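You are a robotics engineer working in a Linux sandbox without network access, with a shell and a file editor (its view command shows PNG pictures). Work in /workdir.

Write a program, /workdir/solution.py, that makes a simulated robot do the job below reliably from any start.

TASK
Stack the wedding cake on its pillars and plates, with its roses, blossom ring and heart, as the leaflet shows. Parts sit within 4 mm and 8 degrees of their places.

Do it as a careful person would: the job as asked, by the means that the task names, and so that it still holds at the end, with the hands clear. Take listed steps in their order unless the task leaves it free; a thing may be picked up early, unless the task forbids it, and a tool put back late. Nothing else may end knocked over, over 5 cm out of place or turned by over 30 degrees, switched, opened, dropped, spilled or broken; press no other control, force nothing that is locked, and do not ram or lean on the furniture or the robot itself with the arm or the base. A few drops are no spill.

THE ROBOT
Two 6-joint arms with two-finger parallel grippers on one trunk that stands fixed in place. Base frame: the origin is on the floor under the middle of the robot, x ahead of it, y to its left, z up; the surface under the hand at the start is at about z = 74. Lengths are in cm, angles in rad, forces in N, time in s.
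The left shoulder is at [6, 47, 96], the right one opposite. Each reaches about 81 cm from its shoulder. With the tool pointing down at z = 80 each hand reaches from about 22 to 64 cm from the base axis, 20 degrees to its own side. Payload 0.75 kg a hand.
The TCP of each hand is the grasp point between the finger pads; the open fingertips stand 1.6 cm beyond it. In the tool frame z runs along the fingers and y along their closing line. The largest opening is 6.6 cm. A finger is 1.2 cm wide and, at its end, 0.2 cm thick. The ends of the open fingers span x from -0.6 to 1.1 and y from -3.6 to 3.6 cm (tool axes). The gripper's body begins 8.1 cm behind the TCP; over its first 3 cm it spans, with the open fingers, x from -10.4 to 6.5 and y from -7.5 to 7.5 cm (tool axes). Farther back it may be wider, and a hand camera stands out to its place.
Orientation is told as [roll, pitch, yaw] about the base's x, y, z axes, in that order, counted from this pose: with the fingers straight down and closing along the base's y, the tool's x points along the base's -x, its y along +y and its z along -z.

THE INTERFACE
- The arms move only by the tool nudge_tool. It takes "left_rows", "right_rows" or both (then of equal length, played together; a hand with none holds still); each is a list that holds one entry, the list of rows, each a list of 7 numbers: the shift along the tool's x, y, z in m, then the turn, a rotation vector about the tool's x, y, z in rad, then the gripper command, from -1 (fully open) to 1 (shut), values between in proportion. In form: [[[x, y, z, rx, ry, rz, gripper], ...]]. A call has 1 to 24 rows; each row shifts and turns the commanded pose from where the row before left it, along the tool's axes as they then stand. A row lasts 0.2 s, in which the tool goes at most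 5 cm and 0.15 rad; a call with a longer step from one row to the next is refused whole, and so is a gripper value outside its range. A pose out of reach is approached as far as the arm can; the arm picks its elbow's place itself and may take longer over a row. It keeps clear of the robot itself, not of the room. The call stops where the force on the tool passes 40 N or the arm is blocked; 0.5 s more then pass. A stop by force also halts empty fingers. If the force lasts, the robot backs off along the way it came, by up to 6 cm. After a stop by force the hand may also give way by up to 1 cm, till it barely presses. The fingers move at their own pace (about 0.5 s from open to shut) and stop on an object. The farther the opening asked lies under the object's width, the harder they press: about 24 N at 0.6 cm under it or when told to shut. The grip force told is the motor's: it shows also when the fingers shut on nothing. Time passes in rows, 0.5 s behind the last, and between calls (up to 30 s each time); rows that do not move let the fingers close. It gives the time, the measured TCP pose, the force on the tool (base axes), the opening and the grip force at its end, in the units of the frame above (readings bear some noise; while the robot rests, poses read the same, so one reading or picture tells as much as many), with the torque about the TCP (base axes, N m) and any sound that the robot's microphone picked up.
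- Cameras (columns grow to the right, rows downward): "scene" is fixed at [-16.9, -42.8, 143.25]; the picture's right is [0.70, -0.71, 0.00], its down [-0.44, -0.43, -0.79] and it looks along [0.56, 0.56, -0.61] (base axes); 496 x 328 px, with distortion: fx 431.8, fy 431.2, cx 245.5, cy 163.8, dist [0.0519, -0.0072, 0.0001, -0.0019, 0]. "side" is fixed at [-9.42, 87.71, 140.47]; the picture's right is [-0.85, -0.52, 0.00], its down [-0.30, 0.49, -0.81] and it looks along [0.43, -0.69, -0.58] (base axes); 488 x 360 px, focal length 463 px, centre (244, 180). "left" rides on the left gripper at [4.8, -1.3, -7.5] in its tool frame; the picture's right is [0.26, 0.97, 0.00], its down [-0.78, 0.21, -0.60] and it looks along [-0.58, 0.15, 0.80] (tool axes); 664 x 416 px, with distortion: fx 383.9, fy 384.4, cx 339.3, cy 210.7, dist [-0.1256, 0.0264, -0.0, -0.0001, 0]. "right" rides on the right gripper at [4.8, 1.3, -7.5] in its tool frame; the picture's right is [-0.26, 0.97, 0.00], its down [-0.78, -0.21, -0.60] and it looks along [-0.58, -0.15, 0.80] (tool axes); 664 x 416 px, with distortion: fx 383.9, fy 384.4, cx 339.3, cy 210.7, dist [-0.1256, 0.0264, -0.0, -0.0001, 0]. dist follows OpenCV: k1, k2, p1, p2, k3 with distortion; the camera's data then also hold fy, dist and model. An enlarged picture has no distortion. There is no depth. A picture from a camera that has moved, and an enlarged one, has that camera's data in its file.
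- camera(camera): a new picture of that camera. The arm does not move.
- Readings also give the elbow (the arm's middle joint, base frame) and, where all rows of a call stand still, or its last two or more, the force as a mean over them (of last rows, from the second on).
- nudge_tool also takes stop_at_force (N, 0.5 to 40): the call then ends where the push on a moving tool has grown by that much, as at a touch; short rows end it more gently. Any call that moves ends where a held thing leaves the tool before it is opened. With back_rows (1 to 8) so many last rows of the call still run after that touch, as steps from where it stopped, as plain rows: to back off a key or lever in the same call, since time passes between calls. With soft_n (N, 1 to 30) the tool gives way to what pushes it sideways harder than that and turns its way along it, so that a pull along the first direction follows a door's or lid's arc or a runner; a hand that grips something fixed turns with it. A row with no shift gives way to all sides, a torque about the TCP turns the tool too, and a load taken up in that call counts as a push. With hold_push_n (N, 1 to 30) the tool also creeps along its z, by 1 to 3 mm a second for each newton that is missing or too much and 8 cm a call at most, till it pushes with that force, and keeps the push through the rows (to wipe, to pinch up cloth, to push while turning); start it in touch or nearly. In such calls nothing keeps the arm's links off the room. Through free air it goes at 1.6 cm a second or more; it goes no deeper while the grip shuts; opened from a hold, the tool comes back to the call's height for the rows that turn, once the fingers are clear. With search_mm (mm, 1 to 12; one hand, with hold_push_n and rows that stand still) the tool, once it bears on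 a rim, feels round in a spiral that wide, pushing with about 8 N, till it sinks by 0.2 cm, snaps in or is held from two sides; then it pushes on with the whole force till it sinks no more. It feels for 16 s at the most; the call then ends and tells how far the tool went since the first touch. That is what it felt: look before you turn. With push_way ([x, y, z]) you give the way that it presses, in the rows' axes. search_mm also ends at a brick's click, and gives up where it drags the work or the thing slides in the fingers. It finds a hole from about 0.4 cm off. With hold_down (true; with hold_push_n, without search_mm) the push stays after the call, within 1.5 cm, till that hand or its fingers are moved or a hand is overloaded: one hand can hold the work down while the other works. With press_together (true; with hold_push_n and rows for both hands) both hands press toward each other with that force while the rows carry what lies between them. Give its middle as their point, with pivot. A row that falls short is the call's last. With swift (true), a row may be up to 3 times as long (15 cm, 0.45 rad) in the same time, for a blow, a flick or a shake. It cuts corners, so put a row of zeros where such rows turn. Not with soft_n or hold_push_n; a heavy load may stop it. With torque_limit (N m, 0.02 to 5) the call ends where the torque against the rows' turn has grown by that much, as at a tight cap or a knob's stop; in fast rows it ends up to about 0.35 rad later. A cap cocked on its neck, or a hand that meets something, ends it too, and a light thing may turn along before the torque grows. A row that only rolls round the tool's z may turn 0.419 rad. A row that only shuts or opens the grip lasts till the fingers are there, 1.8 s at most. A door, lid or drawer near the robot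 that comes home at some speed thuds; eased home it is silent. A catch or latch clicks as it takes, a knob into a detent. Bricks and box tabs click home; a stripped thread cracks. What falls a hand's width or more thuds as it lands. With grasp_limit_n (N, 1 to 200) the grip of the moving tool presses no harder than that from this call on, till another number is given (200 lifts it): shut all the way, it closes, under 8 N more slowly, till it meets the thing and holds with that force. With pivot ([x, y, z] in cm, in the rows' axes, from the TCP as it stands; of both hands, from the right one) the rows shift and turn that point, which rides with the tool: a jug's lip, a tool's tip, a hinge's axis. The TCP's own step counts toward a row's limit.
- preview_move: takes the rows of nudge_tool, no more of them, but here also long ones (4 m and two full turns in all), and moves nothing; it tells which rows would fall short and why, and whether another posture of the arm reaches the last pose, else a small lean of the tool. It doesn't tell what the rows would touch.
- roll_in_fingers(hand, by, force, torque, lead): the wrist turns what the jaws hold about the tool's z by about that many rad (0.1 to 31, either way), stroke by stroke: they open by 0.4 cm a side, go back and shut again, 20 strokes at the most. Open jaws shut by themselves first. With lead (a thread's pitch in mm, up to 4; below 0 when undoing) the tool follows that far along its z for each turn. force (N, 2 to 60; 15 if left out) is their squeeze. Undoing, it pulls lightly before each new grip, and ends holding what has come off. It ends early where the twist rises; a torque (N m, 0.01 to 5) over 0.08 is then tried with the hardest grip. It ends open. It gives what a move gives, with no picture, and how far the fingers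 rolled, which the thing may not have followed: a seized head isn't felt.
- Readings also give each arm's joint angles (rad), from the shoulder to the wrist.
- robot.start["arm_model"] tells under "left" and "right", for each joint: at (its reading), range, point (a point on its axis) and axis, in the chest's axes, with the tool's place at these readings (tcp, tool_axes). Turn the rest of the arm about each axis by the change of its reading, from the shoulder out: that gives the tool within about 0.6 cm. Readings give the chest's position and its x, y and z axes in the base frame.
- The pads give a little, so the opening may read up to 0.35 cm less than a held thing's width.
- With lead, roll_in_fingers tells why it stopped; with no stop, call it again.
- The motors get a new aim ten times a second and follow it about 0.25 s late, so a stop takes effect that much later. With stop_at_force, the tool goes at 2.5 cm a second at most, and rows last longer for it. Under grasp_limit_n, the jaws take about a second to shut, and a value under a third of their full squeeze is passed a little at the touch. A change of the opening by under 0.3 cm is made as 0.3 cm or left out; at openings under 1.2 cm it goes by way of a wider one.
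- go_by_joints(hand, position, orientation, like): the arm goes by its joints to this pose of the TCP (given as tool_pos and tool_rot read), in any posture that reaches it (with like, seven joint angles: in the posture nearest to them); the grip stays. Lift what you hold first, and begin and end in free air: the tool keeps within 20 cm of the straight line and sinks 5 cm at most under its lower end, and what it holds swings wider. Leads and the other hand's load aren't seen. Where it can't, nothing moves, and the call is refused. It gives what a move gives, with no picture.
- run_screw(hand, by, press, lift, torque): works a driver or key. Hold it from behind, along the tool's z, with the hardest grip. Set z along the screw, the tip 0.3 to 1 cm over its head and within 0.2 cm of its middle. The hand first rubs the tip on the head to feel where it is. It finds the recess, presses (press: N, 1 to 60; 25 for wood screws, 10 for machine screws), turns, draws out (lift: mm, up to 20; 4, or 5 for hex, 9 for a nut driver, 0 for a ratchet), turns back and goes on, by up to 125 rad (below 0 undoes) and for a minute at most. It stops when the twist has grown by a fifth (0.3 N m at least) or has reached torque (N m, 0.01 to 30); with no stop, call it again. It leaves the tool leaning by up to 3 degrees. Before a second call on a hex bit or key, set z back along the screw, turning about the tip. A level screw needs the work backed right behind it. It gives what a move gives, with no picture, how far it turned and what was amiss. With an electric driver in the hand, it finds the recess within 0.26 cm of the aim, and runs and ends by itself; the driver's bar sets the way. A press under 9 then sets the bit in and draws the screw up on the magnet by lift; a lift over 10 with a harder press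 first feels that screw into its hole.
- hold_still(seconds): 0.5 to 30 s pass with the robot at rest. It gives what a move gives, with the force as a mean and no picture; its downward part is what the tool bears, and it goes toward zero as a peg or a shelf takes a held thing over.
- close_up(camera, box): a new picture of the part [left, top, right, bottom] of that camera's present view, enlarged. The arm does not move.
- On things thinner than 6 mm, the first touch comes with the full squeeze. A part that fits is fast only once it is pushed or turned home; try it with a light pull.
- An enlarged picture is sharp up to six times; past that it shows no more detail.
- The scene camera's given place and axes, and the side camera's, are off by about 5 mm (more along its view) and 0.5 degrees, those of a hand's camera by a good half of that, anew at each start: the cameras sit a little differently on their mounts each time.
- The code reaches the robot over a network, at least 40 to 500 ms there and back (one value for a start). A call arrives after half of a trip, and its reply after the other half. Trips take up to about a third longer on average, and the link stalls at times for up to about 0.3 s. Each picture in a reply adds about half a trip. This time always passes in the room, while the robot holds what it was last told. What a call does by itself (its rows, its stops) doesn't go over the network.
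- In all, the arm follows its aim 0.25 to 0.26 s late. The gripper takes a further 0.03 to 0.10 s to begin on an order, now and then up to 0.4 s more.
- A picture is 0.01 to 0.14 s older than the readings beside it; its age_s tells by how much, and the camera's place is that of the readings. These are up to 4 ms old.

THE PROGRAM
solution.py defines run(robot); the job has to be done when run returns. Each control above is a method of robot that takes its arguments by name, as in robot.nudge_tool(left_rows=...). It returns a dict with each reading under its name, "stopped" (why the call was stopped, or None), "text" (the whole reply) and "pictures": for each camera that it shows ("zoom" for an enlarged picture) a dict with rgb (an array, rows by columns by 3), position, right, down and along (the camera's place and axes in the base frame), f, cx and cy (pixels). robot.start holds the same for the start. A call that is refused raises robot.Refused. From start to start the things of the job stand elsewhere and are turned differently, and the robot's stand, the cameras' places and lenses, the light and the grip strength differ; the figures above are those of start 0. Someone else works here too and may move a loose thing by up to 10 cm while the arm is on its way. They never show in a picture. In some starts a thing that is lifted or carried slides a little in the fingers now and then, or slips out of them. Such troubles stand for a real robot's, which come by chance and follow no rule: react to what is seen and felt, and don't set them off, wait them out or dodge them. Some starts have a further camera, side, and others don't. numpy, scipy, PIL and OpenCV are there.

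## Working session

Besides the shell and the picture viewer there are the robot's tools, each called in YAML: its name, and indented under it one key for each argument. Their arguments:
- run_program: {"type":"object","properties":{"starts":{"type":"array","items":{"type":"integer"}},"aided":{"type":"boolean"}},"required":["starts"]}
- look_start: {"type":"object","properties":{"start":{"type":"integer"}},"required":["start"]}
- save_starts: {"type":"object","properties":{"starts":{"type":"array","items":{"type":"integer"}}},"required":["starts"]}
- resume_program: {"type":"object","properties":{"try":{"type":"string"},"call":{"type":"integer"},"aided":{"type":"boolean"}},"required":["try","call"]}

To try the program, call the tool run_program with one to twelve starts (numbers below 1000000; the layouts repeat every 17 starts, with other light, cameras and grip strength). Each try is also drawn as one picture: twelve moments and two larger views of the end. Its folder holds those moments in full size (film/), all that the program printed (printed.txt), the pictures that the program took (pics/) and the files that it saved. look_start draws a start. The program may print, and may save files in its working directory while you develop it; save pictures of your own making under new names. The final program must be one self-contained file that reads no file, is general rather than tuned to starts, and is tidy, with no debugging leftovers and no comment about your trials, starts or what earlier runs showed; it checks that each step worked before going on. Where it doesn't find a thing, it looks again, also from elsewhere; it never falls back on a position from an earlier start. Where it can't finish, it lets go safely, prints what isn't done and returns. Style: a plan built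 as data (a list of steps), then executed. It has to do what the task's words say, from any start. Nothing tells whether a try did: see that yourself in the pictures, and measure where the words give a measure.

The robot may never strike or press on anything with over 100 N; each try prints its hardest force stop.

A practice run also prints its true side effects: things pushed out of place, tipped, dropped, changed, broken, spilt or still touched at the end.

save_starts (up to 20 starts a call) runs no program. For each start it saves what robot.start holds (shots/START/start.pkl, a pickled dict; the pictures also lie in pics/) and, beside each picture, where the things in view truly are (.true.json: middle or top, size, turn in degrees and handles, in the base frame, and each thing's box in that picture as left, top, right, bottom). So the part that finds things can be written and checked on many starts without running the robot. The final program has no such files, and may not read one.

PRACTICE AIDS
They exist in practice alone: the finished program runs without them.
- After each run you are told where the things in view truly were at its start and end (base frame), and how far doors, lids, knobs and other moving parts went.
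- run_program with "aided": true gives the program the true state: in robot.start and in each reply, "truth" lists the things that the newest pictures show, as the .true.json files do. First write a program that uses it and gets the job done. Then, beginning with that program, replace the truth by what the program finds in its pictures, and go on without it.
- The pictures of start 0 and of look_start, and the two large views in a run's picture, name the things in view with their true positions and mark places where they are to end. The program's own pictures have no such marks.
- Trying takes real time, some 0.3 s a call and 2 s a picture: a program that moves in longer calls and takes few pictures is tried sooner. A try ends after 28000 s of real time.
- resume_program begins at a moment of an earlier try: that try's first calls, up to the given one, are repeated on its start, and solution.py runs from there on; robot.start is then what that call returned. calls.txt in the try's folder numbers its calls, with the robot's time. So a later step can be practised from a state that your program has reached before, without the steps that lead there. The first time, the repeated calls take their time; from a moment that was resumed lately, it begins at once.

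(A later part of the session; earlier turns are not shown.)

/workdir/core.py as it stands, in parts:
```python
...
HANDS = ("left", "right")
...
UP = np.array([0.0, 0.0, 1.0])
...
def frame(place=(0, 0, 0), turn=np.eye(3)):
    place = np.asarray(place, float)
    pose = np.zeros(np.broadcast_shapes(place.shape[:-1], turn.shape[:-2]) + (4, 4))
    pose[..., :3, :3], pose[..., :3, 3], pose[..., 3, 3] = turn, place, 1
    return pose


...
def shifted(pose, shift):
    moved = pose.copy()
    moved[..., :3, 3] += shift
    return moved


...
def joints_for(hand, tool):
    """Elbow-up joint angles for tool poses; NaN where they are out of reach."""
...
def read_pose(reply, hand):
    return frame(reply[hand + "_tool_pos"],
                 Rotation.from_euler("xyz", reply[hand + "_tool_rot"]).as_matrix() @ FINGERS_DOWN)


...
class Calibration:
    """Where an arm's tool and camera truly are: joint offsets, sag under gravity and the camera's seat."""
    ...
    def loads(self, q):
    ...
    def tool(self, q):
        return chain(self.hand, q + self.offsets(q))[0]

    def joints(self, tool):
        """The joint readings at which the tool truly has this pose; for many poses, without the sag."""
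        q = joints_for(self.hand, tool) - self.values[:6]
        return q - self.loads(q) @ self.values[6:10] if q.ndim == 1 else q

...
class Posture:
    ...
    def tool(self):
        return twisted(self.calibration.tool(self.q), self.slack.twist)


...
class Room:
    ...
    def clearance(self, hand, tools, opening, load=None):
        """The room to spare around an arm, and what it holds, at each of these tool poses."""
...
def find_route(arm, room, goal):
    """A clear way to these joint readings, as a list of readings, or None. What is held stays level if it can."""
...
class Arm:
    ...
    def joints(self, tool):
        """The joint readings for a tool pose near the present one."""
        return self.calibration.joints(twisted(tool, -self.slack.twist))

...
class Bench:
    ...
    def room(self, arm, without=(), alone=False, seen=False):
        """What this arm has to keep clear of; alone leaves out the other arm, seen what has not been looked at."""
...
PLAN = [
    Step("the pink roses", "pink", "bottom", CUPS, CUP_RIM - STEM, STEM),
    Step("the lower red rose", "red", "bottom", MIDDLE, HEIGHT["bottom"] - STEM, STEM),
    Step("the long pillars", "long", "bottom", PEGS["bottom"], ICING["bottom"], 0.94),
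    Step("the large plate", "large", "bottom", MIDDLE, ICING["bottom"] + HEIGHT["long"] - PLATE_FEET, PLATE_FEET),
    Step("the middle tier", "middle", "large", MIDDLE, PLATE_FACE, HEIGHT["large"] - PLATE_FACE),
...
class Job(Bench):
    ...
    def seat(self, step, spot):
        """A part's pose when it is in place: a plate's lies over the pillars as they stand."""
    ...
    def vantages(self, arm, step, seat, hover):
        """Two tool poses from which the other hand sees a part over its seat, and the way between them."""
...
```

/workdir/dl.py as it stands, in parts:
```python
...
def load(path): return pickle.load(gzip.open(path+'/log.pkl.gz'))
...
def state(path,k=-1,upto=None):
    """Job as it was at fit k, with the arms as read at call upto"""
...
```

```bash
cd /workdir; cat src/g_find.py src/b_solids.py; cat runs/015_start0/notes.txt | tail -40
```

```text
# ---------------------------------------------------------------- finding things

CAKE_MARKS = np.vstack([[0, 0, 7.5], ring_at(CUPS, 7.1), ring_at(PEGS["bottom"], 7.0)])


def blobs(mask):
    _, _, stats, centres = cv2.connectedComponentsWithStats(
        cv2.morphologyEx(np.uint8(mask), cv2.MORPH_CLOSE, np.ones((3, 3))))
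    return centres[(stats[:, 4] > 20) & (stats[:, 4] < 1500) & (stats[:, 2:4].max(1) < 60)]


def spot_cake(view):
    """Finds the bottom tier by its green sockets and gold pegs: its pose, the marks seen and their pixels."""
    hue, tint = hue_and_tint(view.image)
    lit = view.image[..., 1] > 45
    sockets = blobs(lit & (abs(hue + 125) < 27) & (tint > 0.22))
    pixels = np.vstack([sockets, blobs(lit & (abs(hue + 62) < 25) & (tint > 0.4))])
    rays = view.rays(pixels)
    spots = (view.eye + rays * (TABLE + 7.2 - view.eye[2]) / rays[:, 2:].clip(None, -0.1))[:, :2]
    unlike = (np.arange(9)[:, None] < 5) != (np.arange(len(spots)) < len(sockets))
    best, most = None, 4.6
    for centre in spots[:len(sockets)]:
        for arm in spots[:len(sockets)] - centre:
            size, angle = np.linalg.norm(arm) / CUPS[0, 0], np.arctan2(arm[1], arm[0])
            if 0.75 < size < 1.3:
                pose = standing([*centre, TABLE], wrapped(angle, np.pi / 2))
                misses = np.linalg.norm(carry(pose, size * CAKE_MARKS)[:, None, :2] - spots, axis=-1) + 9 * unlike
                merit, seen = np.exp(-(misses.min(1) / 1.2) ** 2).sum(), misses.min(1) < 1.5
                if merit > most:
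                    best, most = (pose, CAKE_MARKS[seen], pixels[misses.argmin(1)[seen]]), merit
    return best


def calibrate_on_marks(sightings, cake):
    """Roughly fits an arm's calibration and the cake's place to the marks seen in some views."""
    first = sightings[0][0]
    calibration, start = first.postures[first.hand].calibration, cake.pose
    scale = np.r_[Calibration.SPREAD, (0.1, 0.1, 0.01) if cake.seen else (2, 2, 0.1)]

    def misses(x):
        calibration.values = x[:16] * scale[:16]
        cake.pose = standing(start[:3, 3] + [*(x * scale)[16:18], 0], yaw_of(start) + x[18] * scale[18])
        rows = [x]
        for view, points, pixels in sightings:
            view.refresh()
            miss = (view.project(carry(cake.pose, points))[0] - pixels).ravel() / 2.5
            rows.append(miss / (1 + miss ** 2 / 9) ** 0.25)
        return np.concatenate(rows)

    misses(least_squares(misses, np.r_[calibration.values / scale[:16], 0, 0, 0], ftol=1e-3).x)


def paint_layers(view, shrink):
    """For each paint but the dark one, how well each pixel of the shrunk picture suits it."""
    image = np.float32(cv2.resize(view.image, tuple(view.size // shrink), interpolation=cv2.INTER_AREA))
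    (hue, tint), brightness = hue_and_tint(image), image.mean(-1)
    light = brightness / np.percentile(brightness, 90)

    def near(middle, width):
        return ramp(abs(hue - middle), width + 8, width)

    rosy = near(18, 17) * ramp(tint, 0.35, 0.55) * ramp(image[..., 0], 15, 25)
    return np.array([ramp(tint, 0.5 - 0.13 * near(-40, 20), 0.22) * ramp(light, 0.3, 0.45),
                     near(-116, 24) * ramp(tint, 0.15, 0.3) * ramp(light, 0.1, 0.2),
                     near(-62, 11) * ramp(tint, 0.45, 0.7) * ramp(light, 0.13, 0.22),
                     rosy * ramp(image[..., 1], 12, 26), rosy * ramp(image[..., 1], 38, 22),
                     near(83, 9) * ramp(tint, 0.35, 0.55)])


class Volume:
    """How well each cell of a box suits each paint in all the views that show it."""

    def __init__(self, views, low, high, cell, known):
        self.low, self.cell = np.array(low, float), cell
        nx, ny, nz = self.size = np.ceil((np.array(high) - low) / cell).astype(int) + 1
        sources = []
        for view in views:
            mask, paints = view.open_pixels(3), paint_layers(view, 3)
            for thing in known:
                for solid in thing.shape.solids:
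                    view.blot(paints[PAINTS.index("gold")] if solid.paint == "gold" else mask, thing.pose, solid, 3)
            lens = np.diag([*(view.size // 3 / view.size), 1]) @ np.array(
                [[view.focal, 0, view.centre[0] - 1], [0, view.focal, view.centre[1] - 1], [0, 0, 1]])
            layers = np.float32(np.dstack([*(np.log(0.12 + 0.88 * paints) * mask), mask]))
            sources.append((layers, lens @ view.camera[:3, :3].T, self.low - view.eye))
        self.cells = np.zeros((nz, nx, ny, 6), np.uint8)
        for level in range(nz):
            total = np.tile(np.float32([-1.0] * 6 + [0.5]), (nx, ny, 1))
            for layers, lens, corner in sources:
                mapping = lens @ np.c_[[0, cell, 0], [cell, 0, 0], corner + level * cell * UP]
                total += cv2.warpPerspective(layers, mapping, (ny, nx), flags=cv2.INTER_LINEAR | cv2.WARP_INVERSE_MAP)
            self.cells[level] = 255 * np.exp(total[..., :6] / total[..., 6:])

    def at(self, points, paints):
        x, y, z = (((points[..., k] - self.low[k]) / self.cell + 0.5).astype(int).clip(0, self.size[k] - 1)
                   for k in range(3))
        return self.cells[z, x, y, paints] / np.float32(255)


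def turns(tilts, count, span=2 * np.pi, first=0.0, spin=0.0):
    return [about(2, first + span * k / count) @ about(1, np.radians(tilt)) @ about(2, spin)
            for tilt in tilts for k in range(count)]


UPRIGHT, ASKEW = [np.eye(3)], turns([0], 13, 0.65, -0.3)
PILLAR_RESTS = [UPRIGHT, turns([90], 18, np.pi), turns([78, 66], 24), turns([52, 35], 16)]
ROSE_RESTS = [UPRIGHT, turns([56], 16), turns([110], 12), turns([180], 1)]
RESTS = {"long": PILLAR_RESTS, "short": PILLAR_RESTS, "pink": ROSE_RESTS, "red": ROSE_RESTS,
         "ring": [UPRIGHT], "heart": [turns([0], 16, np.pi), turns([95], 24, spin=np.pi / 2)],
         "middle": [UPRIGHT], "top": [UPRIGHT], "large": [UPRIGHT], "small": [UPRIGHT],
         "left tray": [ASKEW], "right tray": [ASKEW], "leaflet": [ASKEW]}
LARGE, SMALL = ("middle", "top", "large", "small"), ("ring", "red", "pink", "heart", "long", "short")
PARTS = (*LARGE, "ring", "heart", *["red"] * 2, *["pink", "long", "short"] * 4)
USUAL = {  # the edge score and the colour merit of a true find, and how far the edges are trusted
    "middle": (0.68, 0.45, 0.8), "top": (0.58, 0.5, 0.8), "large": (0.58, 0.4, 0.8), "small": (0.6, 0.4, 0.8),
    "ring": (0.6, 0.4, 0.7), "red": (0.25, 0.36, 0.4), "pink": (0.22, 0.38, 0.4), "heart": (0.34, 0.18, 0.85),
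    "long": (0.6, 0.4, 0.85), "short": (0.62, 0.4, 0.85)}
PLAIN_COLOUR = {"ring": lathe([(1.45, 1.25), (1.45, 1.45)], "green"),
                **{kind: Shape([SHAPES[kind].solids[0],
                                lathe([(radius, ICING[kind] - 0.3), (radius, ICING[kind] - 0.1)], "white", step=0.6)])
                   for kind, radius in (("middle", 5.7), ("top", 3.7))}}


def template(kind, turn, top):
    """Points just inside and just outside the sides of a shape that is turned so, their paints and weights.

    They are counted from the shape's lowest point, which is given too.
    """
    shape = SHAPES[kind]
    edges, corners = PLAIN_COLOUR.get(kind, shape).edges, shape.corners @ turn.T
    foot = corners[corners[:, 2] < corners[:, 2].min() + 0.05].mean(0)
    points, outward = edges[:, :3] @ turn.T - foot, unit(edges[:, 6:9] + edges[:, 9:12]) @ turn.T * [1, 1, 0]
    keep = np.flatnonzero((np.linalg.norm(outward, axis=1) > 0.6) & (points[:, 2] < top))
    keep = keep[np.unique(np.c_[np.round(points[keep] / (0.3 + 0.1 * shape.radius)), edges[keep, 13]],
                          axis=0, return_index=True)[1]]
    points, outward, paints = points[keep], unit(outward[keep]), edges[keep, 13].astype(int)
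    weights = np.bincount(paints)[paints] ** -0.4
    depth = np.where(np.bincount(paints)[paints] > len(paints) / 3, 0.45, 0.25)[:, None]
    return points - depth * outward, points + 0.6 * outward, paints, weights / weights.sum(), foot


def proposals(volume, kind, floor, count):
    """The likeliest resting poses of this kind of thing, each with its merit."""
    shape, found = SHAPES[kind], []
    stride = 1 if shape.radius < 9 else 2
    x, y = np.meshgrid(*(volume.low[k] + volume.cell * np.arange(0, volume.size[k], stride) for k in (0, 1)))
    ground = np.c_[x.ravel(), y.ravel(), floor(np.c_[x.ravel(), y.ravel()])]
    for family in RESTS[kind]:
        merits, poses = [], []
        for turn in family:
            inner, outer, paints, weights, foot = template(kind, turn, volume.size[2] * volume.cell)
            main = np.flatnonzero(paints == np.bincount(paints).argmax())
            feet = ground
            for probe in np.array_split(main[np.linspace(0, len(main) - 1, 7).astype(int)], [2]):
                feet = feet[volume.at(feet[:, None] + inner[probe], paints[probe]).mean(1) > 0.22]
            merits.append((volume.at(feet[:, None] + inner, paints) - 0.8 * volume.at(feet[:, None] + outer, paints))
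                          @ weights)
            best = np.argsort(-merits[-1])[:60 * count]
            merits[-1] = merits[-1][best]
            poses.append(frame(feet[best] - foot, turn))
        merits, poses = np.concatenate(merits), np.concatenate(poses)
        middles = carry(poses, shape.centre)
        for _ in range(count):
            if len(merits) and merits.max() > 0.08:
                best = merits.argmax()
                found.append((merits[best], poses[best]))
                merits[np.linalg.norm(middles - middles[best], axis=1) < 0.5 * shape.radius] = 0
    return found


def floor_under(things):
    """A function that gives the height of the table, or of the tray or cake on it, at level places."""
    def floor(places):
        heights = np.full(len(places), TABLE)
        for thing in things:
            local = carry(inverse(thing.pose), np.c_[places, np.zeros(len(places))])[:, :2]
            if "tray" in thing.kind:
                heights[(abs(local) < TRAY_HALF).all(1)] = TRAY_TOP
            elif thing.kind == "bottom":
                for radius, top in ((11.2, 1.0), (8.8, ICING["bottom"])):
                    heights[np.linalg.norm(local, axis=1) < radius] = TABLE + top
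        return heights

    return floor


def views_of(thing, views, scene, count):
    """The views that show most of a thing."""
    shown = np.array([(line.weights * line.scale).sum() for line in (view.outline(thing, scene) for view in views)])
    return [views[k] for k in np.argsort(-shown)[:count] if shown[k] > 0]


def resting(thing, floor):
    """Sets what is expected of a thing that rests about where it was seen: level on the floor, if it nearly is."""
    x, y, z = thing.place
    height = floor(thing.place[None, :2])[0]
    if lean_of(thing.pose) < 0.06 and abs(z - height) < 0.35:
        return thing.expect(spread([0.6, 0.6, 0.04], [0.01, 0.01, 0.3]), standing([x, y, height], yaw_of(thing.pose)))
    return thing.expect(spread([0.6, 0.6, 0.4], 0.2))


def overlap(one, two):
    """How deep two things reach into each other."""
    apart = np.linalg.norm(one.middle - two.middle)
    if apart > one.shape.radius + two.shape.radius:
        return 0.0
    depths = [-a.shape.distance(carry(inverse(a.pose) @ b.pose, np.vstack([b.shape.skin, b.shape.centres])), 0.1).min()
              for a, b in ((one, two), (two, one))]
    return max(2.2 - apart, *depths)


def turn_to_fit(views, thing, scene, count):
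    """Tries a thing with a square pattern at so many turns about its axis, and keeps the one that fits best."""
    start, results = thing.pose, []
    for angle in (np.arange(count) - count // 2) * np.pi / 2 / count:
        thing.pose = start @ standing((0, 0, 0), angle)
        fit(views, [thing], scene, [thing.expect(spread(0.3, 0.1))], reach=(0.4, 0.2, 0.12), steady=True)
        results.append((thing.score, thing.pose))
    thing.score, thing.pose = max(results, key=lambda result: result[0])


def candidates(volume, views, known, kind, count):
    """Things of this kind where the colours suggest them, fitted to the pictures' edges."""
    found = []
    for merit, pose in proposals(volume, kind, floor_under(known), count):
        level = lean_of(pose) < 0.01 and kind not in LARGE
        thing = Thing(kind, pose).expect(spread([0.6, 0.6, 0.15], [0.02, 0.02, 0.3]) if level else spread(0.5, 0.15))
        if any(overlap(thing, other) > 0.9 for other in known):
            continue
        some = views_of(thing, views, known, 8)
        if len(some) > 1:
            fit(some, [thing], known, [thing], reach=(0.9, 0.5, 0.3) if kind in LARGE else (0.5, 0.3, 0.2, 0.12), steady=True)
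            if kind in LARGE and thing.score > 0.15:
                turn_to_fit(some, thing, known, 1 if kind == "top" else 7)
            thing.merit = merit * min(len(some) / 5, 1)
            found.append(thing)
    return found


def likeness(thing):
    """About 1 for a thing whose edges and colours are there, and less for one that only seems so."""
    score, merit, trust = USUAL[thing.kind]
    return (thing.score / score) ** trust * min(thing.merit / merit, 1.2) ** (1.1 - trust)


def find_parts(views, known, wanted, box, least):
    """Finds what it can of the wanted kinds of parts in a box, the large ones first; and the near misses."""
    found, doubtful, wanted = [], [], list(wanted)
    for kinds, extra, needed in ((LARGE, 2, 0.8), (LARGE, 4, least), (SMALL, 2, 0.85), (SMALL, 5, least)):
        kinds, scene = [kind for kind in kinds if kind in wanted], known + found
        if kinds:
            volume = Volume(views, *box, 0.3, [thing for thing in scene if "tray" not in thing.kind])
            pool = [t for kind in kinds for t in candidates(volume, views, scene, kind, wanted.count(kind) + extra)]
            for thing in sorted(pool, key=likeness, reverse=True):
                if thing.kind in wanted and all(overlap(thing, other) < 0.6 for other in found):
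                    if likeness(thing) > needed:
                        found.append(thing)
                        wanted.remove(thing.kind)
                    elif likeness(thing) > 0.35 and all(overlap(thing, other) < 0.3 for other in doubtful):
                        doubtful.append(thing)
    return found, [thing for thing in doubtful if thing.kind in wanted][:len(wanted) + 1]

# ---------------------------------------------------------------- solid models

PAINTS = ("white", "green", "gold", "pink", "red", "purple", "dark")
PAINT_RANGES = np.float32([  # hue, its half range, least and most tint
    (0, 180, 0, 0.4), (-114, 20, 0.3, 9), (-62, 12, 0.5, 9), (23, 14, 0.45, 1.3), (10, 10, 0.8, 9), (83, 10, 0.5, 9),
    (0, 180, 0, 9)])


class Solid:
    """A convex body lofted through rings of points, which run anticlockwise and upward."""

    def __init__(self, rings, paint, weight=1.0, creases=None, step=0.2):
        rings = np.asarray(rings, float)
        self.rings, self.paint, self.weight = rings, paint, weight
        ahead = np.roll(rings, -1, 1)
        sides = unit(cross(ahead[1:] - rings[:-1], rings[1:] - ahead[:-1]))
        caps = unit(cross(rings[[0, -1]], ahead[[0, -1]]).sum(1)) * [[-1], [1]]
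        count = rings.shape[1]
        levels = np.concatenate([np.tile(caps[0], (1, count, 1)), sides, np.tile(caps[1], (1, count, 1))])
        corners = rings.reshape(-1, 3)
        self.normals = np.vstack([sides.reshape(-1, 3), caps])
        self.offsets = (corners @ self.normals.T).max(0)
        self.centre, self.half = (corners.min(0) + corners.max(0)) / 2, np.ptp(corners, axis=0) / 2
        self.radius = np.linalg.norm(corners - self.centre, axis=1).max()
        start, end, one, two = (np.concatenate([a.reshape(-1, 3), b.reshape(-1, 3)]) for a, b in (
            (rings, rings[:-1]), (ahead, rings[1:]), (levels[:-1], np.roll(sides, 1, 1)), (levels[1:], sides)))
        sharp = (one * two).sum(1) < 0.6
        if creases is not None:
            sharp[:len(corners)] = np.repeat([ring in creases for ring in range(len(rings))], count)
        self.edges = edge_samples(start, end, one, two, sharp, paint, weight, step)

    def hides(self, eye, points, margin):
        """Whether the solid, grown by the margin, lies between the eye and each point."""
        at_eye = self.normals @ eye - self.offsets - margin
        slope = (points - eye) @ self.normals.T
        meet = -at_eye / np.where(abs(slope) < 1e-9, 1e-9, slope)
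        entering = slope < -1e-9
        return np.where(entering, meet, 0).max(1).clip(0) < np.where(entering, 1, meet).min(1).clip(None, 1)


def edge_samples(start, end, one, two, sharp, paint, weight, step):
    """Rows of: point, direction, the two faces' normals, sharpness, paint and weight."""
    length = np.linalg.norm(end - start, axis=1)
    counts = np.ceil(length / step - 0.13).clip(1).astype(int)
    edge = np.repeat(np.arange(len(start)), counts)
    share = (np.arange(len(edge)) - (np.cumsum(counts) - counts)[edge] + 0.5) / counts[edge]
    return np.c_[start[edge] + share[:, None] * (end - start)[edge], unit(end - start)[edge], one[edge], two[edge],
                 sharp[edge], np.full(len(edge), PAINTS.index(paint)), weight * (length / counts)[edge].clip(0, 0.4)]


def ring_at(outline, z):
    return np.c_[outline, np.full(len(outline), z)]


def lathe(profile, paint, at=(0, 0), count=20, **options):
    return Solid([ring_at(circle(radius, count) + at, z) for radius, z in profile], paint, **options)


def oblong(x0, x1, y0, y1):
    return np.array([[x0, y0], [x1, y0], [x1, y1], [x0, y1]], float)


def block(x0, x1, y0, y1, z0, z1, paint, **options):
    return Solid([ring_at(oblong(x0, x1, y0, y1), z) for z in (z0, z1)], paint, **options)


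def mark(outline, z, facing, paint, weight=1.0):
    """The rim of a hole in a level face that looks up (facing 1) or down (-1)."""
    ring = ring_at(outline, z)
    normal = np.tile(facing * UP, (len(ring), 1))
    return edge_samples(ring, np.roll(ring, -1, 0), normal, normal, np.ones(len(ring)), paint, weight, 0.2)


class Shape:
    def __init__(self, solids, marks=()):
        self.solids = solids
        edges = np.vstack([solid.edges for solid in solids] + list(marks))
        self.edges = edges[edges[:, 14] > 0]
        self.centres = np.array([solid.centre for solid in solids])
        self.radii = np.array([solid.radius for solid in solids])
        self.corners = np.vstack([solid.rings.reshape(-1, 3) for solid in solids])
        self.centre = (self.corners.min(0) + self.corners.max(0)) / 2
        self.radius = np.linalg.norm(self.corners - self.centre, axis=1).max()
        self.skin = edges[np.unique(np.round(edges[:, :3] / (0.3 + 0.12 * self.radius)), axis=0, return_index=True)[1], :3]

    def distance(self, points, far):
        """How far the points are from the surface, at the least, and counted no farther than far."""
        gaps = np.full(len(points), far, np.float32)
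        for solid in self.solids:
            near = np.flatnonzero((abs(points - solid.centre) < solid.half + far).all(1))
            if len(near):
                gaps[near] = np.minimum(gaps[near], (points[near] @ solid.normals.T - solid.offsets).max(1))
        return gaps

    def hides(self, eye, points, margin):
        rays, towards = points - eye, self.centres - eye
        lengths = np.linalg.norm(rays, axis=1)[:, None]
        along = rays @ towards.T / lengths
        grown = self.radii + abs(margin)
        close = ((towards ** 2).sum(1) - along ** 2 < grown ** 2) & (along - grown < lengths) & (along > -grown)
        hidden = np.zeros(len(points), bool)
        for index in np.flatnonzero(close.any(0)):
            some = np.flatnonzero(close[:, index] & ~hidden)
            hidden[some] = self.solids[index].hides(eye, points[some], margin)
        return hidden

61 SURVEY missing []
61 PICK pink left [35.52 32.   74.72] lean 0 tilt 30  spot 0 gap 1.6 cost 0.0
65    fit#0 1 pin 0.24/3 moved [ 1.5   0.81 -0.04 -0.01  0.02 -0.03] slack [-0.09 -0.05  0.25  0.   -0.    0.  ]
67      glide 2 [ 0.51 -1.17  1.85  0.14 -0.11 -0.35]
70      glide 3 [ 0.75 -1.64  1.47 -0.34 -0.22 -0.2 ]
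71   shut 2.62
72      glide 1 [ 0.71 -0.74  0.36 -0.19 -0.27  0.29]
73 EXC Traceback (most recent call last):
  File "solution.py", line 1908, in run
    for st in PLAN[:NSTEPS]: J.perform(st);dump(J)
                             ~~~~~~~~~^^^^
  File "solution.py", line 1856, in perform
    self.advance(step, spots)
    ~~~~~~~~~~~~^^^^^^^^^^^^^
  File "solution.py", line 1849, in advance
    self.place(handling, step, vantages)
    ~~~~~~~~~~^^^^^^^^^^^^^^^^^^^^^^^^^^
  File "solution.py", line 1809, in place
    self.travel(watcher, watcher.calibration.joints(tool))
    ~~~~~~~~~~~^^^^^^^^^^^^^^^^^^^^^^^^^^^^^^^^^^^^^^^^^^^
  File "solution.py", line 1400, in travel
    raise Trouble(f"the {arm.hand} arm has no clear way")
<run_path>.Trouble: the right arm has no clear way
```

View /workdir/start0/pics/000_scene.png

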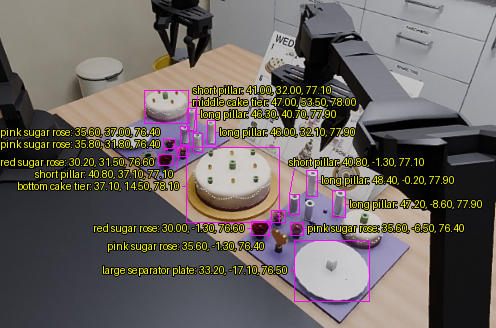

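```bash
cd /workdir; cat runs/015_start6/notes.txt | cut -c1-170 | tail -62; cat > t18.py <<'E'
from dl import *
for path in sys.argv[1:]:
    L=load(path);J=state(path,-1,len(L[0]))
    for h,a in J.arms.items(): print(h,a.q,a.tool()[:3,3],a.opening,a.held and a.held.kind)
    arm=[a for a in J.arms.values() if a.held]
    arm=arm[0] if arm else J.arms['left']
    w=arm.other
    print('watcher clearance now',J.room(w).clearance(w.hand,w.tool()[None],w.opening),'alone',J.room(w,alone=True).clearance(w.hand,w.tool()[None],w.opening))
    print('holder clearance now',J.room(arm).clearance(arm.hand,arm.tool()[None],arm.opening))
    print([(n,list(k)) for n,k,r in L[0][-6:]])
E
python3 t18.py runs/015_start0 runs/015_start6
```

```text
69 SURVEY missing []
69 PICK pink left [31.68 25.7  74.73] lean 0 tilt 30  spot 0 gap 1.6 cost 0.0
73    fit#0 1 pin 0.30/3 moved [ 0.21 -0.96 -0.04  0.   -0.    0.05] slack [-0.01  0.06  0.26  0.   -0.    0.  ]
75      glide 2 [ 0.47  1.15  0.77 -0.13 -0.28  0.03]
78      glide 3 [-0.26  0.1   1.51 -0.06 -0.1   0.22]
79   shut 2.55
80      glide 1 [0.17 1.45 0.71 0.23 0.05 0.1 ]
86    fit#1 3 bot 0.64/77 pin 0.66/19 moved [-0.92 -0.03 -1.62  0.81 -0.28 -0.4 ] slack [-0.25 -0.7   0.58  0.13  0.07 -0.04]
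90      glide 4 [ 1.37 -0.65  2.69 -0.44 -0.38 -0.1 ]
92    fit#2 5 bot 0.64/121 pin 0.66/32 moved [ 0.09 -0.04 -0.26  0.24 -0.17  0.25] slack [ 2.51  0.32  0.49 -0.15 -0.   -0.16]
96      glide 4 [-0.35 -0.97  0.05  0.16  0.06 -0.18]
98    fit#3 5 bot 0.61/101 pin 0.64/31 moved [ 0.04 -0.01 -0.01  0.03  0.21  0.55] slack [ 2.06  0.21  0.16 -0.03  0.02 -0.26]
98   align 1.54 [ 0.15 -0.76  0.68 -0.08 -0.09 -0.  ]
100      glide 2 [-0.06 -0.37  1.2   0.02 -0.11  0.26]
102    fit#4 5 bot 0.59/106 pin 0.63/23 moved [ 0.01 -0.01 -0.01  0.38  0.38 -0.04] slack [ 1.87  0.15  0.29 -0.04 -0.02 -0.29]
104      glide 2 [-0.37 -1.03  0.62 -0.05 -0.04 -0.08]
106    fit#5 5 bot 0.58/92 pin 0.58/16 moved [ 0.28 -0.34 -0.19 -0.25  0.6   0.18] slack [ 1.41  0.7  -0.15  0.09  0.02 -0.19]
106   align 0.10 [ 0.39 -0.22  0.95 -0.35 -0.57 -0.  ]
108      glide 1 [ 1.99 -1.2   0.26 -0.18 -0.34  0.15]
110    fit#6 2 bot 0.60/40 pin 0.47/5 moved [ 0.31 -0.32 -0.43 -0.3   0.26  0.09] slack [ 2.81 -0.18 -0.02 -0.08  0.2  -0.24]
110   CHECK True [-0.08 -0.09 -0.38  0.05  0.83  0.  ]
112 PICK pink right [31.27 -6.94 74.91] lean 0 tilt 30  spot 2 gap 1.6 cost 0.0
116    fit#7 1 pin 0.19/4 moved [ 0.47  0.15 -0.03 -0.02  0.01  0.04] slack [-0.03 -0.01  0.18  0.   -0.   -0.  ]
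118      glide 2 [-1.36 -0.69  0.39  0.07  0.22  0.18]
121      glide 3 [-0.9  -0.23  2.27  0.   -0.08  0.21]
122   shut 2.55
123      glide 1 [0.03 1.99 1.96 0.4  0.24 0.32]
124 EXC Traceback (most recent call last):
  File "solution.py", line 1908, in run
    for st in PLAN[:NSTEPS]: J.perform(st);dump(J)
                             ~~~~~~~~~^^^^
  File "solution.py", line 1856, in perform
    self.advance(step, spots)
    ~~~~~~~~~~~~^^^^^^^^^^^^^
  File "solution.py", line 1849, in advance
    self.place(handling, step, vantages)
    ~~~~~~~~~~^^^^^^^^^^^^^^^^^^^^^^^^^^
  File "solution.py", line 1809, in place
    self.travel(watcher, watcher.calibration.joints(tool))
    ~~~~~~~~~~~^^^^^^^^^^^^^^^^^^^^^^^^^^^^^^^^^^^^^^^^^^^
  File "solution.py", line 1400, in travel
    raise Trouble(f"the {arm.hand} arm has no clear way")
<run_path>.Trouble: the left arm has no clear way

left [ 0.91  0.51  1.61 -0.63  0.92  1.57] [43.7  15.14 85.99] 2.62 None
right [ 1.1   0.09  2.11 -0.44  0.99  0.15] [ 27.  -20.1  89.2] 6.6 None
watcher clearance now [2.5] alone [2.5]
holder clearance now [2.45]
[('nudge_tool', ['left_rows']), ('nudge_tool', ['left_rows']), ('nudge_tool', ['left_rows']), ('nudge_tool', ['left_rows', 'grasp_limit_n']), ('nudge_tool', ['left_rows']), ('nudge_tool', ['left_rows'])]
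left [-0.17 -0.2   1.76  0.02  1.36 -0.02] [ 41.22  51.43 108.22] 6.61 None
right [ 1.38  0.74  1.18 -0.43  0.94  1.18] [24.5   9.66 86.25] 2.46 None
watcher clearance now [2.5] alone [2.5]
holder clearance now [2.5]
[('nudge_tool', ['right_rows']), ('nudge_tool', ['right_rows']), ('nudge_tool', ['right_rows']), ('nudge_tool', ['right_rows', 'grasp_limit_n']), ('nudge_tool', ['right_rows']), ('nudge_tool', ['right_rows'])]
```

```bash
cd /workdir; cat > t18.py <<'E'
from dl import *
for path,spot in (('runs/015_start0',0),('runs/015_start6',2)):
    L=load(path);J=state(path,-1,len(L[0]))
    arm=[a for a in J.arms.values() if a.opening<3][0]
    w=arm.other;step=PLAN[0];seat=J.seat(step,spot)
    t=time.time();V=J.vantages(arm,step,seat,shifted(arm.tool(),-UP));print(time.time()-t)
    for v in V:
        g=w.calibration.joints(v)
        print(v[:3,3],v[:3,2],g,J.room(w).clearance(w.hand,v[None],w.opening),J.room(w,alone=True).clearance(w.hand,v[None],w.opening),np.linalg.norm(w.calibration.tool(g)[:3,3]-v[:3,3]))
        t=time.time();r=find_route(w,J.room(w),g);print(None if r is None else len(r),time.time()-t)
E
python3 t18.py
```

```text
0.20804190635681152
[31.72  6.24 84.21] [ 0.71  0.41 -0.57] [ 1.31  0.7   1.59 -1.48  0.65  2.01] [2.11] [2.11] 5.910414263923091e-05
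31 0.023936748504638672
[45.94  6.55 87.46] [-0.08  0.9  -0.43] [ 0.7   0.93  1.09  1.36  0.87 -2.53] [2.16] [2.5] 0.00020506864525958338
54 0.21651458740234375
0.2793569564819336
[29.77 11.17 85.87] [-0.76 -0.44 -0.49] [ 0.61  0.72  1.55  0.84  1.6  -2.38] [2.06] [2.06] 2.828541898410482e-05
40 0.02369832992553711
[25.5  14.7  86.12] [-0.08 -0.9  -0.43] [0.6  0.31 2.47 1.82 1.03 2.75] [2.35] [2.35] 1.0052409663341068e-05
47 0.024673938751220703
```

```bash
cd /workdir; cat t17.py; python3 t17.py runs/015_start6 62 124 | cut -c1-220
```

```text
from dl import *
L=load(sys.argv[1])[0];a,b=int(sys.argv[2]),int(sys.argv[3]);cmd={};last={}
for i,(n,k,r) in enumerate(L):
    if n=='start':
        for h in HANDS: cmd[h]=read_pose(r,h)
    if n!='nudge_tool': continue
    for h in HANDS:
        q=joints_for(h,read_pose(r,h))
        if h+'_rows' in k:
            c0=joints_for(h,cmd[h])
            for row in k[h+'_rows'][0]: cmd[h]=cmd[h]@frame(np.array(row[:3])*100,Rotation.from_rotvec(row[3:6]).as_matrix())
            c=joints_for(h,cmd[h])
            if a<=i<b: print(i,h[0],len(k[h+'_rows'][0]),'dcmd',np.degrees(c-c0),'dq',np.degrees(q-last[h]),'lag',np.degrees(c-q))
        last[h]=q
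63 r 24 dcmd [ -50.09  -38.99   27.18  -13.87    2.55 -160.96] dq [ -51.25  -41.12   28.34  -12.58    2.18 -161.37] lag [ 0.95  0.58 -0.79 -1.17  0.24  0.57]
64 r 24 dcmd [ 13.04  28.77 -10.77   8.49  15.64 -87.33] dq [ 13.58  28.71 -10.96   7.84  15.72 -87.08] lag [ 0.41  0.64 -0.59 -0.51  0.16  0.33]
65 r 2 dcmd [0. 0. 0. 0. 0. 0.] dq [-0.01  0.09 -0.11  0.11  0.07 -0.17] lag [ 0.42  0.55 -0.48 -0.61  0.09  0.49]
67 r 16 dcmd [ 33.78 -35.08  55.2   24.81 -53.07  84.92] dq [ 33.69 -34.27  54.47  24.28 -52.54  84.57] lag [ 0.51 -0.26  0.26 -0.08 -0.44  0.84]
69 l 2 dcmd [0. 0. 0. 0. 0. 0.] dq [ 0.02  0.08 -0.02  0.07  0.   -0.09] lag [ 0.06 -1.09  0.36 -0.85 -0.25  0.32]
70 l 24 dcmd [ 64.54 -19.47  48.8  -57.69 -39.79 -31.49] dq [ 64.4  -19.36  48.36 -58.02 -39.76 -31.17] lag [ 0.19 -1.2   0.8  -0.52 -0.28 -0.  ]
71 l 7 dcmd [ 13.32  -3.19  11.32 -11.74 -10.3   -7.18] dq [ 13.16  -3.96  11.79 -12.14 -10.23  -7.27] lag [ 0.36 -0.43  0.33 -0.12 -0.36  0.09]
73 l 5 dcmd [-2.19  5.43 -1.25 -3.93 -2.93  3.67] dq [-1.88  4.12 -0.62 -4.14 -3.3   3.71] lag [ 0.05  0.87 -0.29  0.1   0.01  0.05]
74 l 3 dcmd [ 0.18 -1.03 -0.56  0.15  0.32 -0.41] dq [ 0.14 -0.03 -0.87  0.76  0.35 -0.96] lag [ 0.09 -0.13  0.02 -0.51 -0.02  0.6 ]
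75 l 5 dcmd [-2.1   4.71 -0.52 -5.54 -2.71  4.51] dq [-1.75  3.69 -0.42 -5.42 -2.26  4.62] lag [-0.27  0.89 -0.08 -0.63 -0.47  0.49]
76 l 3 dcmd [-0.25 -1.04  0.54 -0.08 -0.28 -0.3 ] dq [-0.44  0.05 -0.05 -0.1  -0.56 -0.6 ] lag [-0.08 -0.2   0.52 -0.61 -0.18  0.8 ]
77 l 3 dcmd [ 0.25 -0.49  0.28  0.03  0.33  0.47] dq [ 0.11 -0.02  0.23 -0.27  0.07  0.52] lag [ 0.06 -0.67  0.57 -0.31  0.08  0.74]
78 l 2 dcmd [0. 0. 0. 0. 0. 0.] dq [-0.02 -0.09  0.19 -0.04 -0.    0.27] lag [ 0.08 -0.58  0.38 -0.27  0.08  0.47]
79 l 9 dcmd [-0.   -5.82 -0.8   7.32  3.21 -9.02] dq [ 0.13 -5.64 -0.23  7.01  3.   -8.46] lag [-0.05 -0.76 -0.2   0.04  0.29 -0.1 ]
80 l 19 dcmd [  1.06  14.03 -36.76  17.82   9.72 -38.73] dq [  1.33  12.66 -36.62  17.63   9.83 -38.46] lag [-0.32  0.61 -0.34  0.23  0.18 -0.37]
81 r 21 dcmd [   0.6    62.16  -79.02   27.58   18.03 -124.75] dq [   0.91   61.88  -78.77   27.1    17.64 -123.68] lag [ 0.08  0.59 -0.4   0.26  0.12 -0.22]
83 r 6 dcmd [ -0.8    0.36   7.3    8.76 -11.46  -8.26] dq [ -0.5    0.31   6.56   8.72 -11.16  -8.26] lag [-0.21  0.64  0.34  0.3  -0.19 -0.22]
86 l 5 dcmd [ 0.05  1.76 -0.03 -0.51 -0.93  1.12] dq [-0.01  1.63 -0.03 -0.66 -0.73  0.98] lag [-0.19  0.55  0.05  0.26 -0.17 -0.14]
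87 l 3 dcmd [ 0.19 -1.35  0.49  0.   -0.03 -0.32] dq [-0.02 -0.03  0.13  0.24 -0.17 -0.35] lag [ 0.02 -0.76  0.41  0.03 -0.03 -0.11]
88 l 3 dcmd [ 0.1  -0.59  0.16 -0.24  0.26  0.26] dq [ 0.17  0.02  0.02 -0.18  0.39  0.2 ] lag [-0.05 -1.38  0.56 -0.03 -0.16 -0.05]
89 l 3 dcmd [-0.2  -0.51  0.06 -0.05 -0.25 -0.01] dq [ 0.   -0.2  -0.04  0.25  0.08 -0.19] lag [-0.26 -1.69  0.66 -0.33 -0.49  0.12]
92 l 3 dcmd [-0.12 -0.09 -0.78  0.26  0.27 -0.57] dq [-0.09 -0.17 -0.12  0.06 -0.05 -0.19] lag [-0.29 -1.62 -0.01 -0.13 -0.18 -0.26]
93 l 3 dcmd [ 0.02 -0.   -0.02 -0.08 -0.17  0.18] dq [-0.02  0.01 -0.39 -0.07  0.19 -0.13] lag [-0.25 -1.63  0.36 -0.14 -0.54  0.05]
94 l 3 dcmd [ 0.17 -0.01  0.49 -0.02 -0.28  0.17] dq [-0.04 -0.07  0.04  0.01 -0.44 -0.19] lag [-0.04 -1.58  0.8  -0.17 -0.37  0.4 ]
95 l 3 dcmd [ 0.1   1.15  0.31 -0.03  0.27  0.35] dq [-0.02 -0.07  0.57 -0.16 -0.05  0.65] lag [ 0.08 -0.36  0.54 -0.04 -0.05  0.1 ]
98 l 6 dcmd [ 0.06  2.33  0.83 -1.43 -2.    2.36] dq [ 0.17  1.47  0.47 -1.43 -1.36  2.32] lag [-0.03  0.5   0.91 -0.04 -0.7   0.14]
99 l 3 dcmd [-0.19  0.08  0.11 -0.12 -0.37 -0.34] dq [-0.15  0.11  0.3  -0.07 -0.73 -0.48] lag [-0.06  0.47  0.73 -0.09 -0.34  0.28]
102 l 3 dcmd [ 0.45  0.06 -0.67 -0.58  0.73  0.51] dq [ 0.22  0.05 -0.04 -0.61  0.35  0.47] lag [ 0.16  0.49  0.09 -0.06  0.04  0.32]
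103 l 3 dcmd [ 0.17  0.   -0.2  -0.01  0.23 -0.02] dq [ 0.06  0.01 -0.08 -0.05  0.16  0.02] lag [ 0.26  0.48 -0.03 -0.02  0.11  0.29]
106 l 2 dcmd [0. 0. 0. 0. 0. 0.] dq [ 0.22  0.05 -0.07 -0.09  0.1   0.39] lag [ 0.05  0.43  0.05  0.07  0.01 -0.1 ]
107 l 8 dcmd [ 2.44 -7.17  1.93  2.3   4.44 -1.39] dq [ 2.38 -5.43  1.48  2.67  4.44 -1.76] lag [ 0.11 -1.3   0.5  -0.3   0.01  0.27]
110 l 19 dcmd [-70.82 -35.61   1.11  41.04  26.13 -83.07] dq [-71.14 -35.76   2.13  41.79  25.82 -83.13] lag [ 0.43 -1.16 -0.52 -1.06  0.32  0.34]
111 l 2 dcmd [0. 0. 0. 0. 0. 0.] dq [ 0.05  0.02 -0.08 -0.13  0.17  0.08] lag [ 0.38 -1.18 -0.45 -0.93  0.15  0.26]
112 r 2 dcmd [0. 0. 0. 0. 0. 0.] dq [-0.    0.03 -0.    0.03  0.03 -0.47] lag [-0.1   0.19 -0.14  0.05 -0.02  0.37]
113 r 24 dcmd [ 18.8  -18.67  19.26 -71.89  -2.71 155.83] dq [ 18.58 -17.07  18.85 -71.89  -2.64 155.88] lag [ 0.12 -1.42  0.28  0.05 -0.09  0.31]
114 r 15 dcmd [ 12.08  -4.54  17.21 -38.7   -7.42  87.82] dq [ 11.82  -4.55  16.85 -38.69  -7.23  87.7 ] lag [ 0.38 -1.41  0.64  0.03 -0.28  0.43]
116 r 5 dcmd [-1.38  4.86 -1.44 -1.81 -2.27  1.31] dq [-1.1   2.29 -0.18 -2.05 -2.29  1.54] lag [ 0.1   1.16 -0.62  0.27 -0.26  0.21]
117 r 3 dcmd [ 0.24  0.53 -0.38  0.28  0.26 -0.28] dq [ 0.14  0.81 -0.71  0.01  0.36  0.2 ] lag [ 0.2   0.88 -0.29  0.54 -0.37 -0.27]
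118 r 5 dcmd [-1.4   3.08 -1.28 -1.7  -2.07  1.46] dq [-1.11  3.28 -1.23 -1.76 -1.97  1.27] lag [-0.09  0.69 -0.33  0.6  -0.46 -0.08]
119 r 3 dcmd [-0.06 -1.32  0.59  0.08 -0.08 -0.33] dq [-0.07 -0.02  0.01  0.26 -0.14 -0.12] lag [-0.08 -0.61  0.25  0.42 -0.4  -0.3 ]
120 r 3 dcmd [ 0.01 -0.58  0.3  -0.17  0.22 -0.11] dq [-0.09 -0.05  0.05 -0.2  -0.02  0.07] lag [ 0.02 -1.14  0.5   0.44 -0.16 -0.47]
121 r 2 dcmd [0. 0. 0. 0. 0. 0.] dq [ 0.    0.01 -0.07  0.16  0.3  -0.41] lag [ 0.02 -1.15  0.57  0.28 -0.47 -0.07]
122 r 9 dcmd [-0.03 -4.07 -0.98  4.21  3.36 -5.37] dq [ 0.1  -3.84 -0.03  3.54  3.3  -4.34] lag [-0.1  -1.38 -0.38  0.95 -0.41 -1.09]
123 r 19 dcmd [ 11.05  15.33 -37.61  15.    15.42 -27.35] dq [ 11.09  13.48 -37.6   15.39  15.29 -27.95] lag [-0.14  0.46 -0.39  0.55 -0.27 -0.49]
```

```bash
cd /workdir; ls runs; cat > t19.py <<'E'
from dl import *
import glob
def logs():
    for p in sorted(glob.glob('runs/01[345]*')):
        if os.path.exists(p+'/log.pkl.gz'): yield p,load(p)[0]
        elif os.path.exists(p+'/log.pkl'): yield p,pickle.load(open(p+'/log.pkl','rb'))
for p,L in logs():
    cmd={};last={};D={h:[] for h in HANDS};cal={h:Calibration(h,np.eye(4)) for h in HANDS}
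    for i,(n,k,r) in enumerate(L):
        if n=='start':
            for h in HANDS: cmd[h]=read_pose(r,h)
        if n!='nudge_tool': continue
        for h in HANDS:
            q=joints_for(h,read_pose(r,h))
            if h+'_rows' in k:
                C=[joints_for(h,cmd[h])]
                for row in k[h+'_rows'][0]: cmd[h]=cmd[h]@frame(np.array(row[:3])*100,Rotation.from_rotvec(row[3:6]).as_matrix());C.append(joints_for(h,cmd[h]))
                C=np.degrees(C)
                if len(C)>8 and abs(C[-1]-C[-3]).max()<1e-6: D[h].append(np.r_[C[-1]-C[-8],C[-1]-np.degrees(q),cal[h].loads(q).sum(1)])
    for h in HANDS:
        X=np.array(D[h]);s=p[5:]+' '+h[0]
        for j in range(6):
            m=abs(X[:,j])>(3 if j in(1,2) else 1.5);A=np.c_[np.sign(X[m,j]),np.ones(m.sum())];c=np.linalg.lstsq(A,X[m,6+j],rcond=None)[0]
            s+=' | %.2f %+.2f (%.2f)'%(*c,np.std(X[m,6+j]-A@c))
        print(s)
    globals().setdefault('ALL',[]).extend(np.array(D[h]) for h in HANDS)
for j in (1,2,3,4):
    rows=[];y=[]
    for g,X in enumerate(ALL):
        for x in X[abs(X[:,j])>3]: rows.append(np.r_[np.sign(x[j]),np.sign(x[j])*abs(x[12+j]),x[12+j],np.eye(len(ALL))[g]]);y.append(x[6+j])
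    A=np.array(rows);y=np.array(y);c=np.linalg.lstsq(A,y,rcond=None)[0];print(j,c[:3].round(3),'bias',c[3:].mean().round(2),c[3:].std().round(2),'res',np.std(y-A@c).round(2),'load',np.percentile(A[:,2],[5,50,95]))
E
python3 t19.py
```

```text
002_start2
003_start0
004_start1
005_start7
006_start7
007_start7
008_start7
009_start0
009_start1
009_start10
009_start11
009_start2
009_start3
009_start4
009_start5
009_start9
010_start0
011_start6
012_start6
013_start1
013_start10
013_start12
013_start13
013_start15
013_start16
013_start2
013_start4
013_start5
013_start6
013_start9
014_start0
014_start6
015_start0
015_start6
013_start1 l | 0.09 +0.03 (0.12) | 0.57 -0.25 (0.28) | 0.28 +0.02 (0.26) | -0.09 -0.17 (0.41) | 0.16 -0.08 (0.18) | 0.28 +0.05 (0.36)
013_start1 r | 0.14 +0.01 (0.18) | 0.73 -0.32 (0.40) | 0.16 +0.17 (0.25) | 0.25 +0.03 (0.40) | 0.18 -0.04 (0.35) | 0.39 -0.04 (0.41)
013_start10 l | 0.08 -0.00 (0.11) | 0.80 -0.16 (0.28) | 0.26 -0.16 (0.23) | -0.01 -0.11 (0.40) | 0.18 -0.10 (0.33) | 0.23 +0.09 (0.37)
013_start10 r | 0.17 -0.08 (0.21) | 0.89 -0.41 (0.35) | 0.35 -0.18 (0.59) | 0.29 +0.27 (0.51) | 0.20 +0.00 (0.33) | 0.32 -0.14 (0.41)
013_start12 l | 0.13 -0.12 (0.18) | 0.62 -0.22 (0.14) | 0.48 -0.24 (0.35) | 0.06 -0.21 (0.62) | 0.17 +0.17 (0.36) | 0.13 -0.05 (0.39)
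013_start12 r | 0.07 -0.05 (0.17) | 0.88 -0.03 (0.34) | 0.45 -0.45 (0.27) | -0.40 +0.22 (0.39) | 0.22 +0.12 (0.25) | 0.06 -0.03 (0.50)
013_start13 l | 0.16 +0.04 (0.07) | 0.80 -0.25 (0.32) | 0.42 -0.24 (0.31) | 0.15 -0.39 (0.36) | 0.17 -0.03 (0.13) | -0.01 +0.18 (0.23)
013_start13 r | 0.06 +0.07 (0.15) | 0.85 -0.40 (0.14) | 0.23 -0.11 (0.27) | -0.16 -0.03 (0.38) | 0.22 -0.03 (0.21) | 0.02 +0.24 (0.46)
013_start15 l | 0.09 +0.12 (0.20) | 0.58 -0.37 (0.24) | 0.44 +0.10 (0.22) | -0.36 -0.22 (0.54) | 0.19 -0.25 (0.23) | 0.06 +0.37 (0.49)
013_start15 r | 0.04 +0.13 (0.21) | 0.65 -0.48 (0.29) | 0.25 +0.24 (0.30) | 0.25 -0.14 (0.58) | 0.19 -0.07 (0.22) | 0.12 +0.13 (0.40)
013_start16 l | 0.12 +0.16 (0.17) | 0.56 -0.29 (0.26) | 0.22 -0.05 (0.25) | -0.25 -0.26 (0.26) | 0.21 -0.18 (0.30) | 0.36 +0.42 (0.42)
013_start16 r | 0.04 +0.00 (0.30) | 0.66 -0.18 (0.42) | 0.20 +0.08 (0.53) | 0.07 +0.25 (0.33) | 0.13 -0.13 (0.36) | -0.03 +0.03 (0.43)
013_start2 l | 0.09 +0.05 (0.00) | 0.47 +0.15 (0.00) | 0.23 -0.03 (0.00) | 0.00 +0.00 (nan) | 0.01 +0.01 (0.00) | 0.11 -0.15 (0.00)
013_start2 r | -0.32 +0.20 (0.05) | 0.67 -0.26 (0.00) | 0.15 -0.19 (0.00) | -0.12 +0.12 (0.00) | 0.15 +0.10 (0.15) | -0.37 +0.17 (0.21)
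013_start4 l | 0.07 +0.04 (0.11) | 0.88 -0.49 (0.36) | 0.32 +0.10 (0.16) | 0.15 -0.31 (0.50) | 0.30 +0.06 (0.31) | 0.16 +0.18 (0.30)
013_start4 r | 0.03 +0.26 (0.31) | 0.83 -0.27 (0.29) | 0.30 -0.15 (0.18) | 0.09 -0.03 (0.61) | 0.13 -0.09 (0.22) | -0.17 +0.08 (0.55)
013_start5 l | -0.05 +0.04 (0.23) | 0.84 -0.31 (0.19) | 0.11 -0.28 (0.29) | -0.15 -0.09 (0.83) | 0.26 +0.16 (0.26) | -0.40 +0.54 (0.81)
013_start5 r | 0.07 +0.07 (0.17) | 0.81 -0.19 (0.36) | 0.26 -0.07 (0.43) | 0.02 -0.34 (0.57) | 0.04 +0.02 (0.25) | -0.02 +0.21 (0.38)
013_start6 l | 0.03 +0.07 (0.14) | 0.94 -0.43 (0.15) | 0.32 -0.04 (0.02) | -0.01 -0.52 (0.50) | 0.09 -0.02 (0.39) | -0.03 +0.45 (0.55)
013_start6 r | 0.07 +0.02 (0.11) | 0.84 -0.28 (0.18) | 0.36 -0.00 (0.12) | -0.35 +0.14 (0.70) | 0.30 -0.01 (0.28) | -0.08 +0.18 (0.44)
013_start9 l | 0.22 +0.26 (0.37) | 0.58 -0.24 (0.38) | 0.38 -0.07 (0.29) | 0.05 -0.33 (0.52) | 0.11 -0.15 (0.31) | -0.06 +0.43 (0.60)
013_start9 r | -0.04 +0.05 (0.32) | 0.79 -0.33 (0.48) | 0.18 -0.00 (0.49) | -0.30 -0.04 (0.53) | 0.14 -0.04 (0.29) | -0.15 +0.21 (0.48)
014_start0 l | 0.12 +0.08 (0.25) | 0.88 -0.52 (0.18) | 0.24 +0.11 (0.36) | -0.19 +0.13 (0.31) | 0.05 -0.13 (0.11) | 0.04 +0.05 (0.46)
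014_start0 r | 0.04 +0.13 (0.18) | 0.92 -0.27 (0.43) | 0.60 +0.02 (0.32) | 0.03 -0.16 (0.59) | 0.43 -0.00 (0.30) | 0.10 +0.30 (0.39)
014_start6 l | 0.03 +0.08 (0.20) | 0.36 -0.05 (0.18) | 0.29 -0.09 (0.21) | 0.11 -0.36 (0.50) | 0.28 -0.29 (0.20) | -0.18 +0.11 (0.41)
014_start6 r | 0.09 +0.01 (0.10) | 0.70 -0.27 (0.37) | 0.16 +0.17 (0.28) | 0.21 -0.28 (0.49) | 0.10 -0.09 (0.19) | 0.20 +0.23 (0.26)
015_start0 l | 0.14 -0.03 (0.11) | 0.64 -0.30 (0.25) | 0.19 +0.00 (0.39) | -0.26 -0.22 (0.29) | 0.23 +0.05 (0.24) | 0.00 +0.04 (0.25)
015_start0 r | 0.08 +0.03 (0.19) | 0.68 -0.13 (0.34) | 0.37 -0.04 (0.50) | -0.36 -0.12 (0.64) | 0.28 -0.01 (0.36) | -0.16 +0.07 (0.62)
015_start6 l | 0.06 +0.09 (0.19) | 0.54 -0.24 (0.36) | 0.26 -0.05 (0.17) | 0.14 -0.44 (0.48) | 0.25 -0.13 (0.23) | 0.03 +0.16 (0.35)
015_start6 r | 0.10 +0.12 (0.22) | 0.66 -0.13 (0.41) | 0.35 -0.03 (0.19) | -0.05 +0.12 (0.61) | 0.12 -0.23 (0.18) | 0.13 +0.09 (0.60)
1 [ 0.37  0.08 -0.09] bias 0.23 0.14 res 0.25 load [ 2.27  7.58 10.2 ]
2 [ 0.64 -0.09  0.14] bias -0.62 0.15 res 0.33 load [3.34 3.87 4.38]
3 [0.06 1.16 1.99] bias -0.1 0.21 res 0.47 load [-0.44 -0.03  0.41]
4 [ 0.15  0.33 -0.03] bias -0.04 0.12 res 0.27 load [-0.32 -0.05  0.38]
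numpy/_core/_methods.py:222: RuntimeWarning: Degrees of freedom <= 0 for slice
  ret = _var(a, axis=axis, dtype=dtype, out=out, ddof=ddof,
numpy/_core/_methods.py:180: RuntimeWarning: invalid value encountered in divide
  arrmean = um.true_divide(arrmean, div, out=arrmean,
numpy/_core/_methods.py:214: RuntimeWarning: invalid value encountered in scalar divide
  ret = ret.dtype.type(ret / rcount)
```

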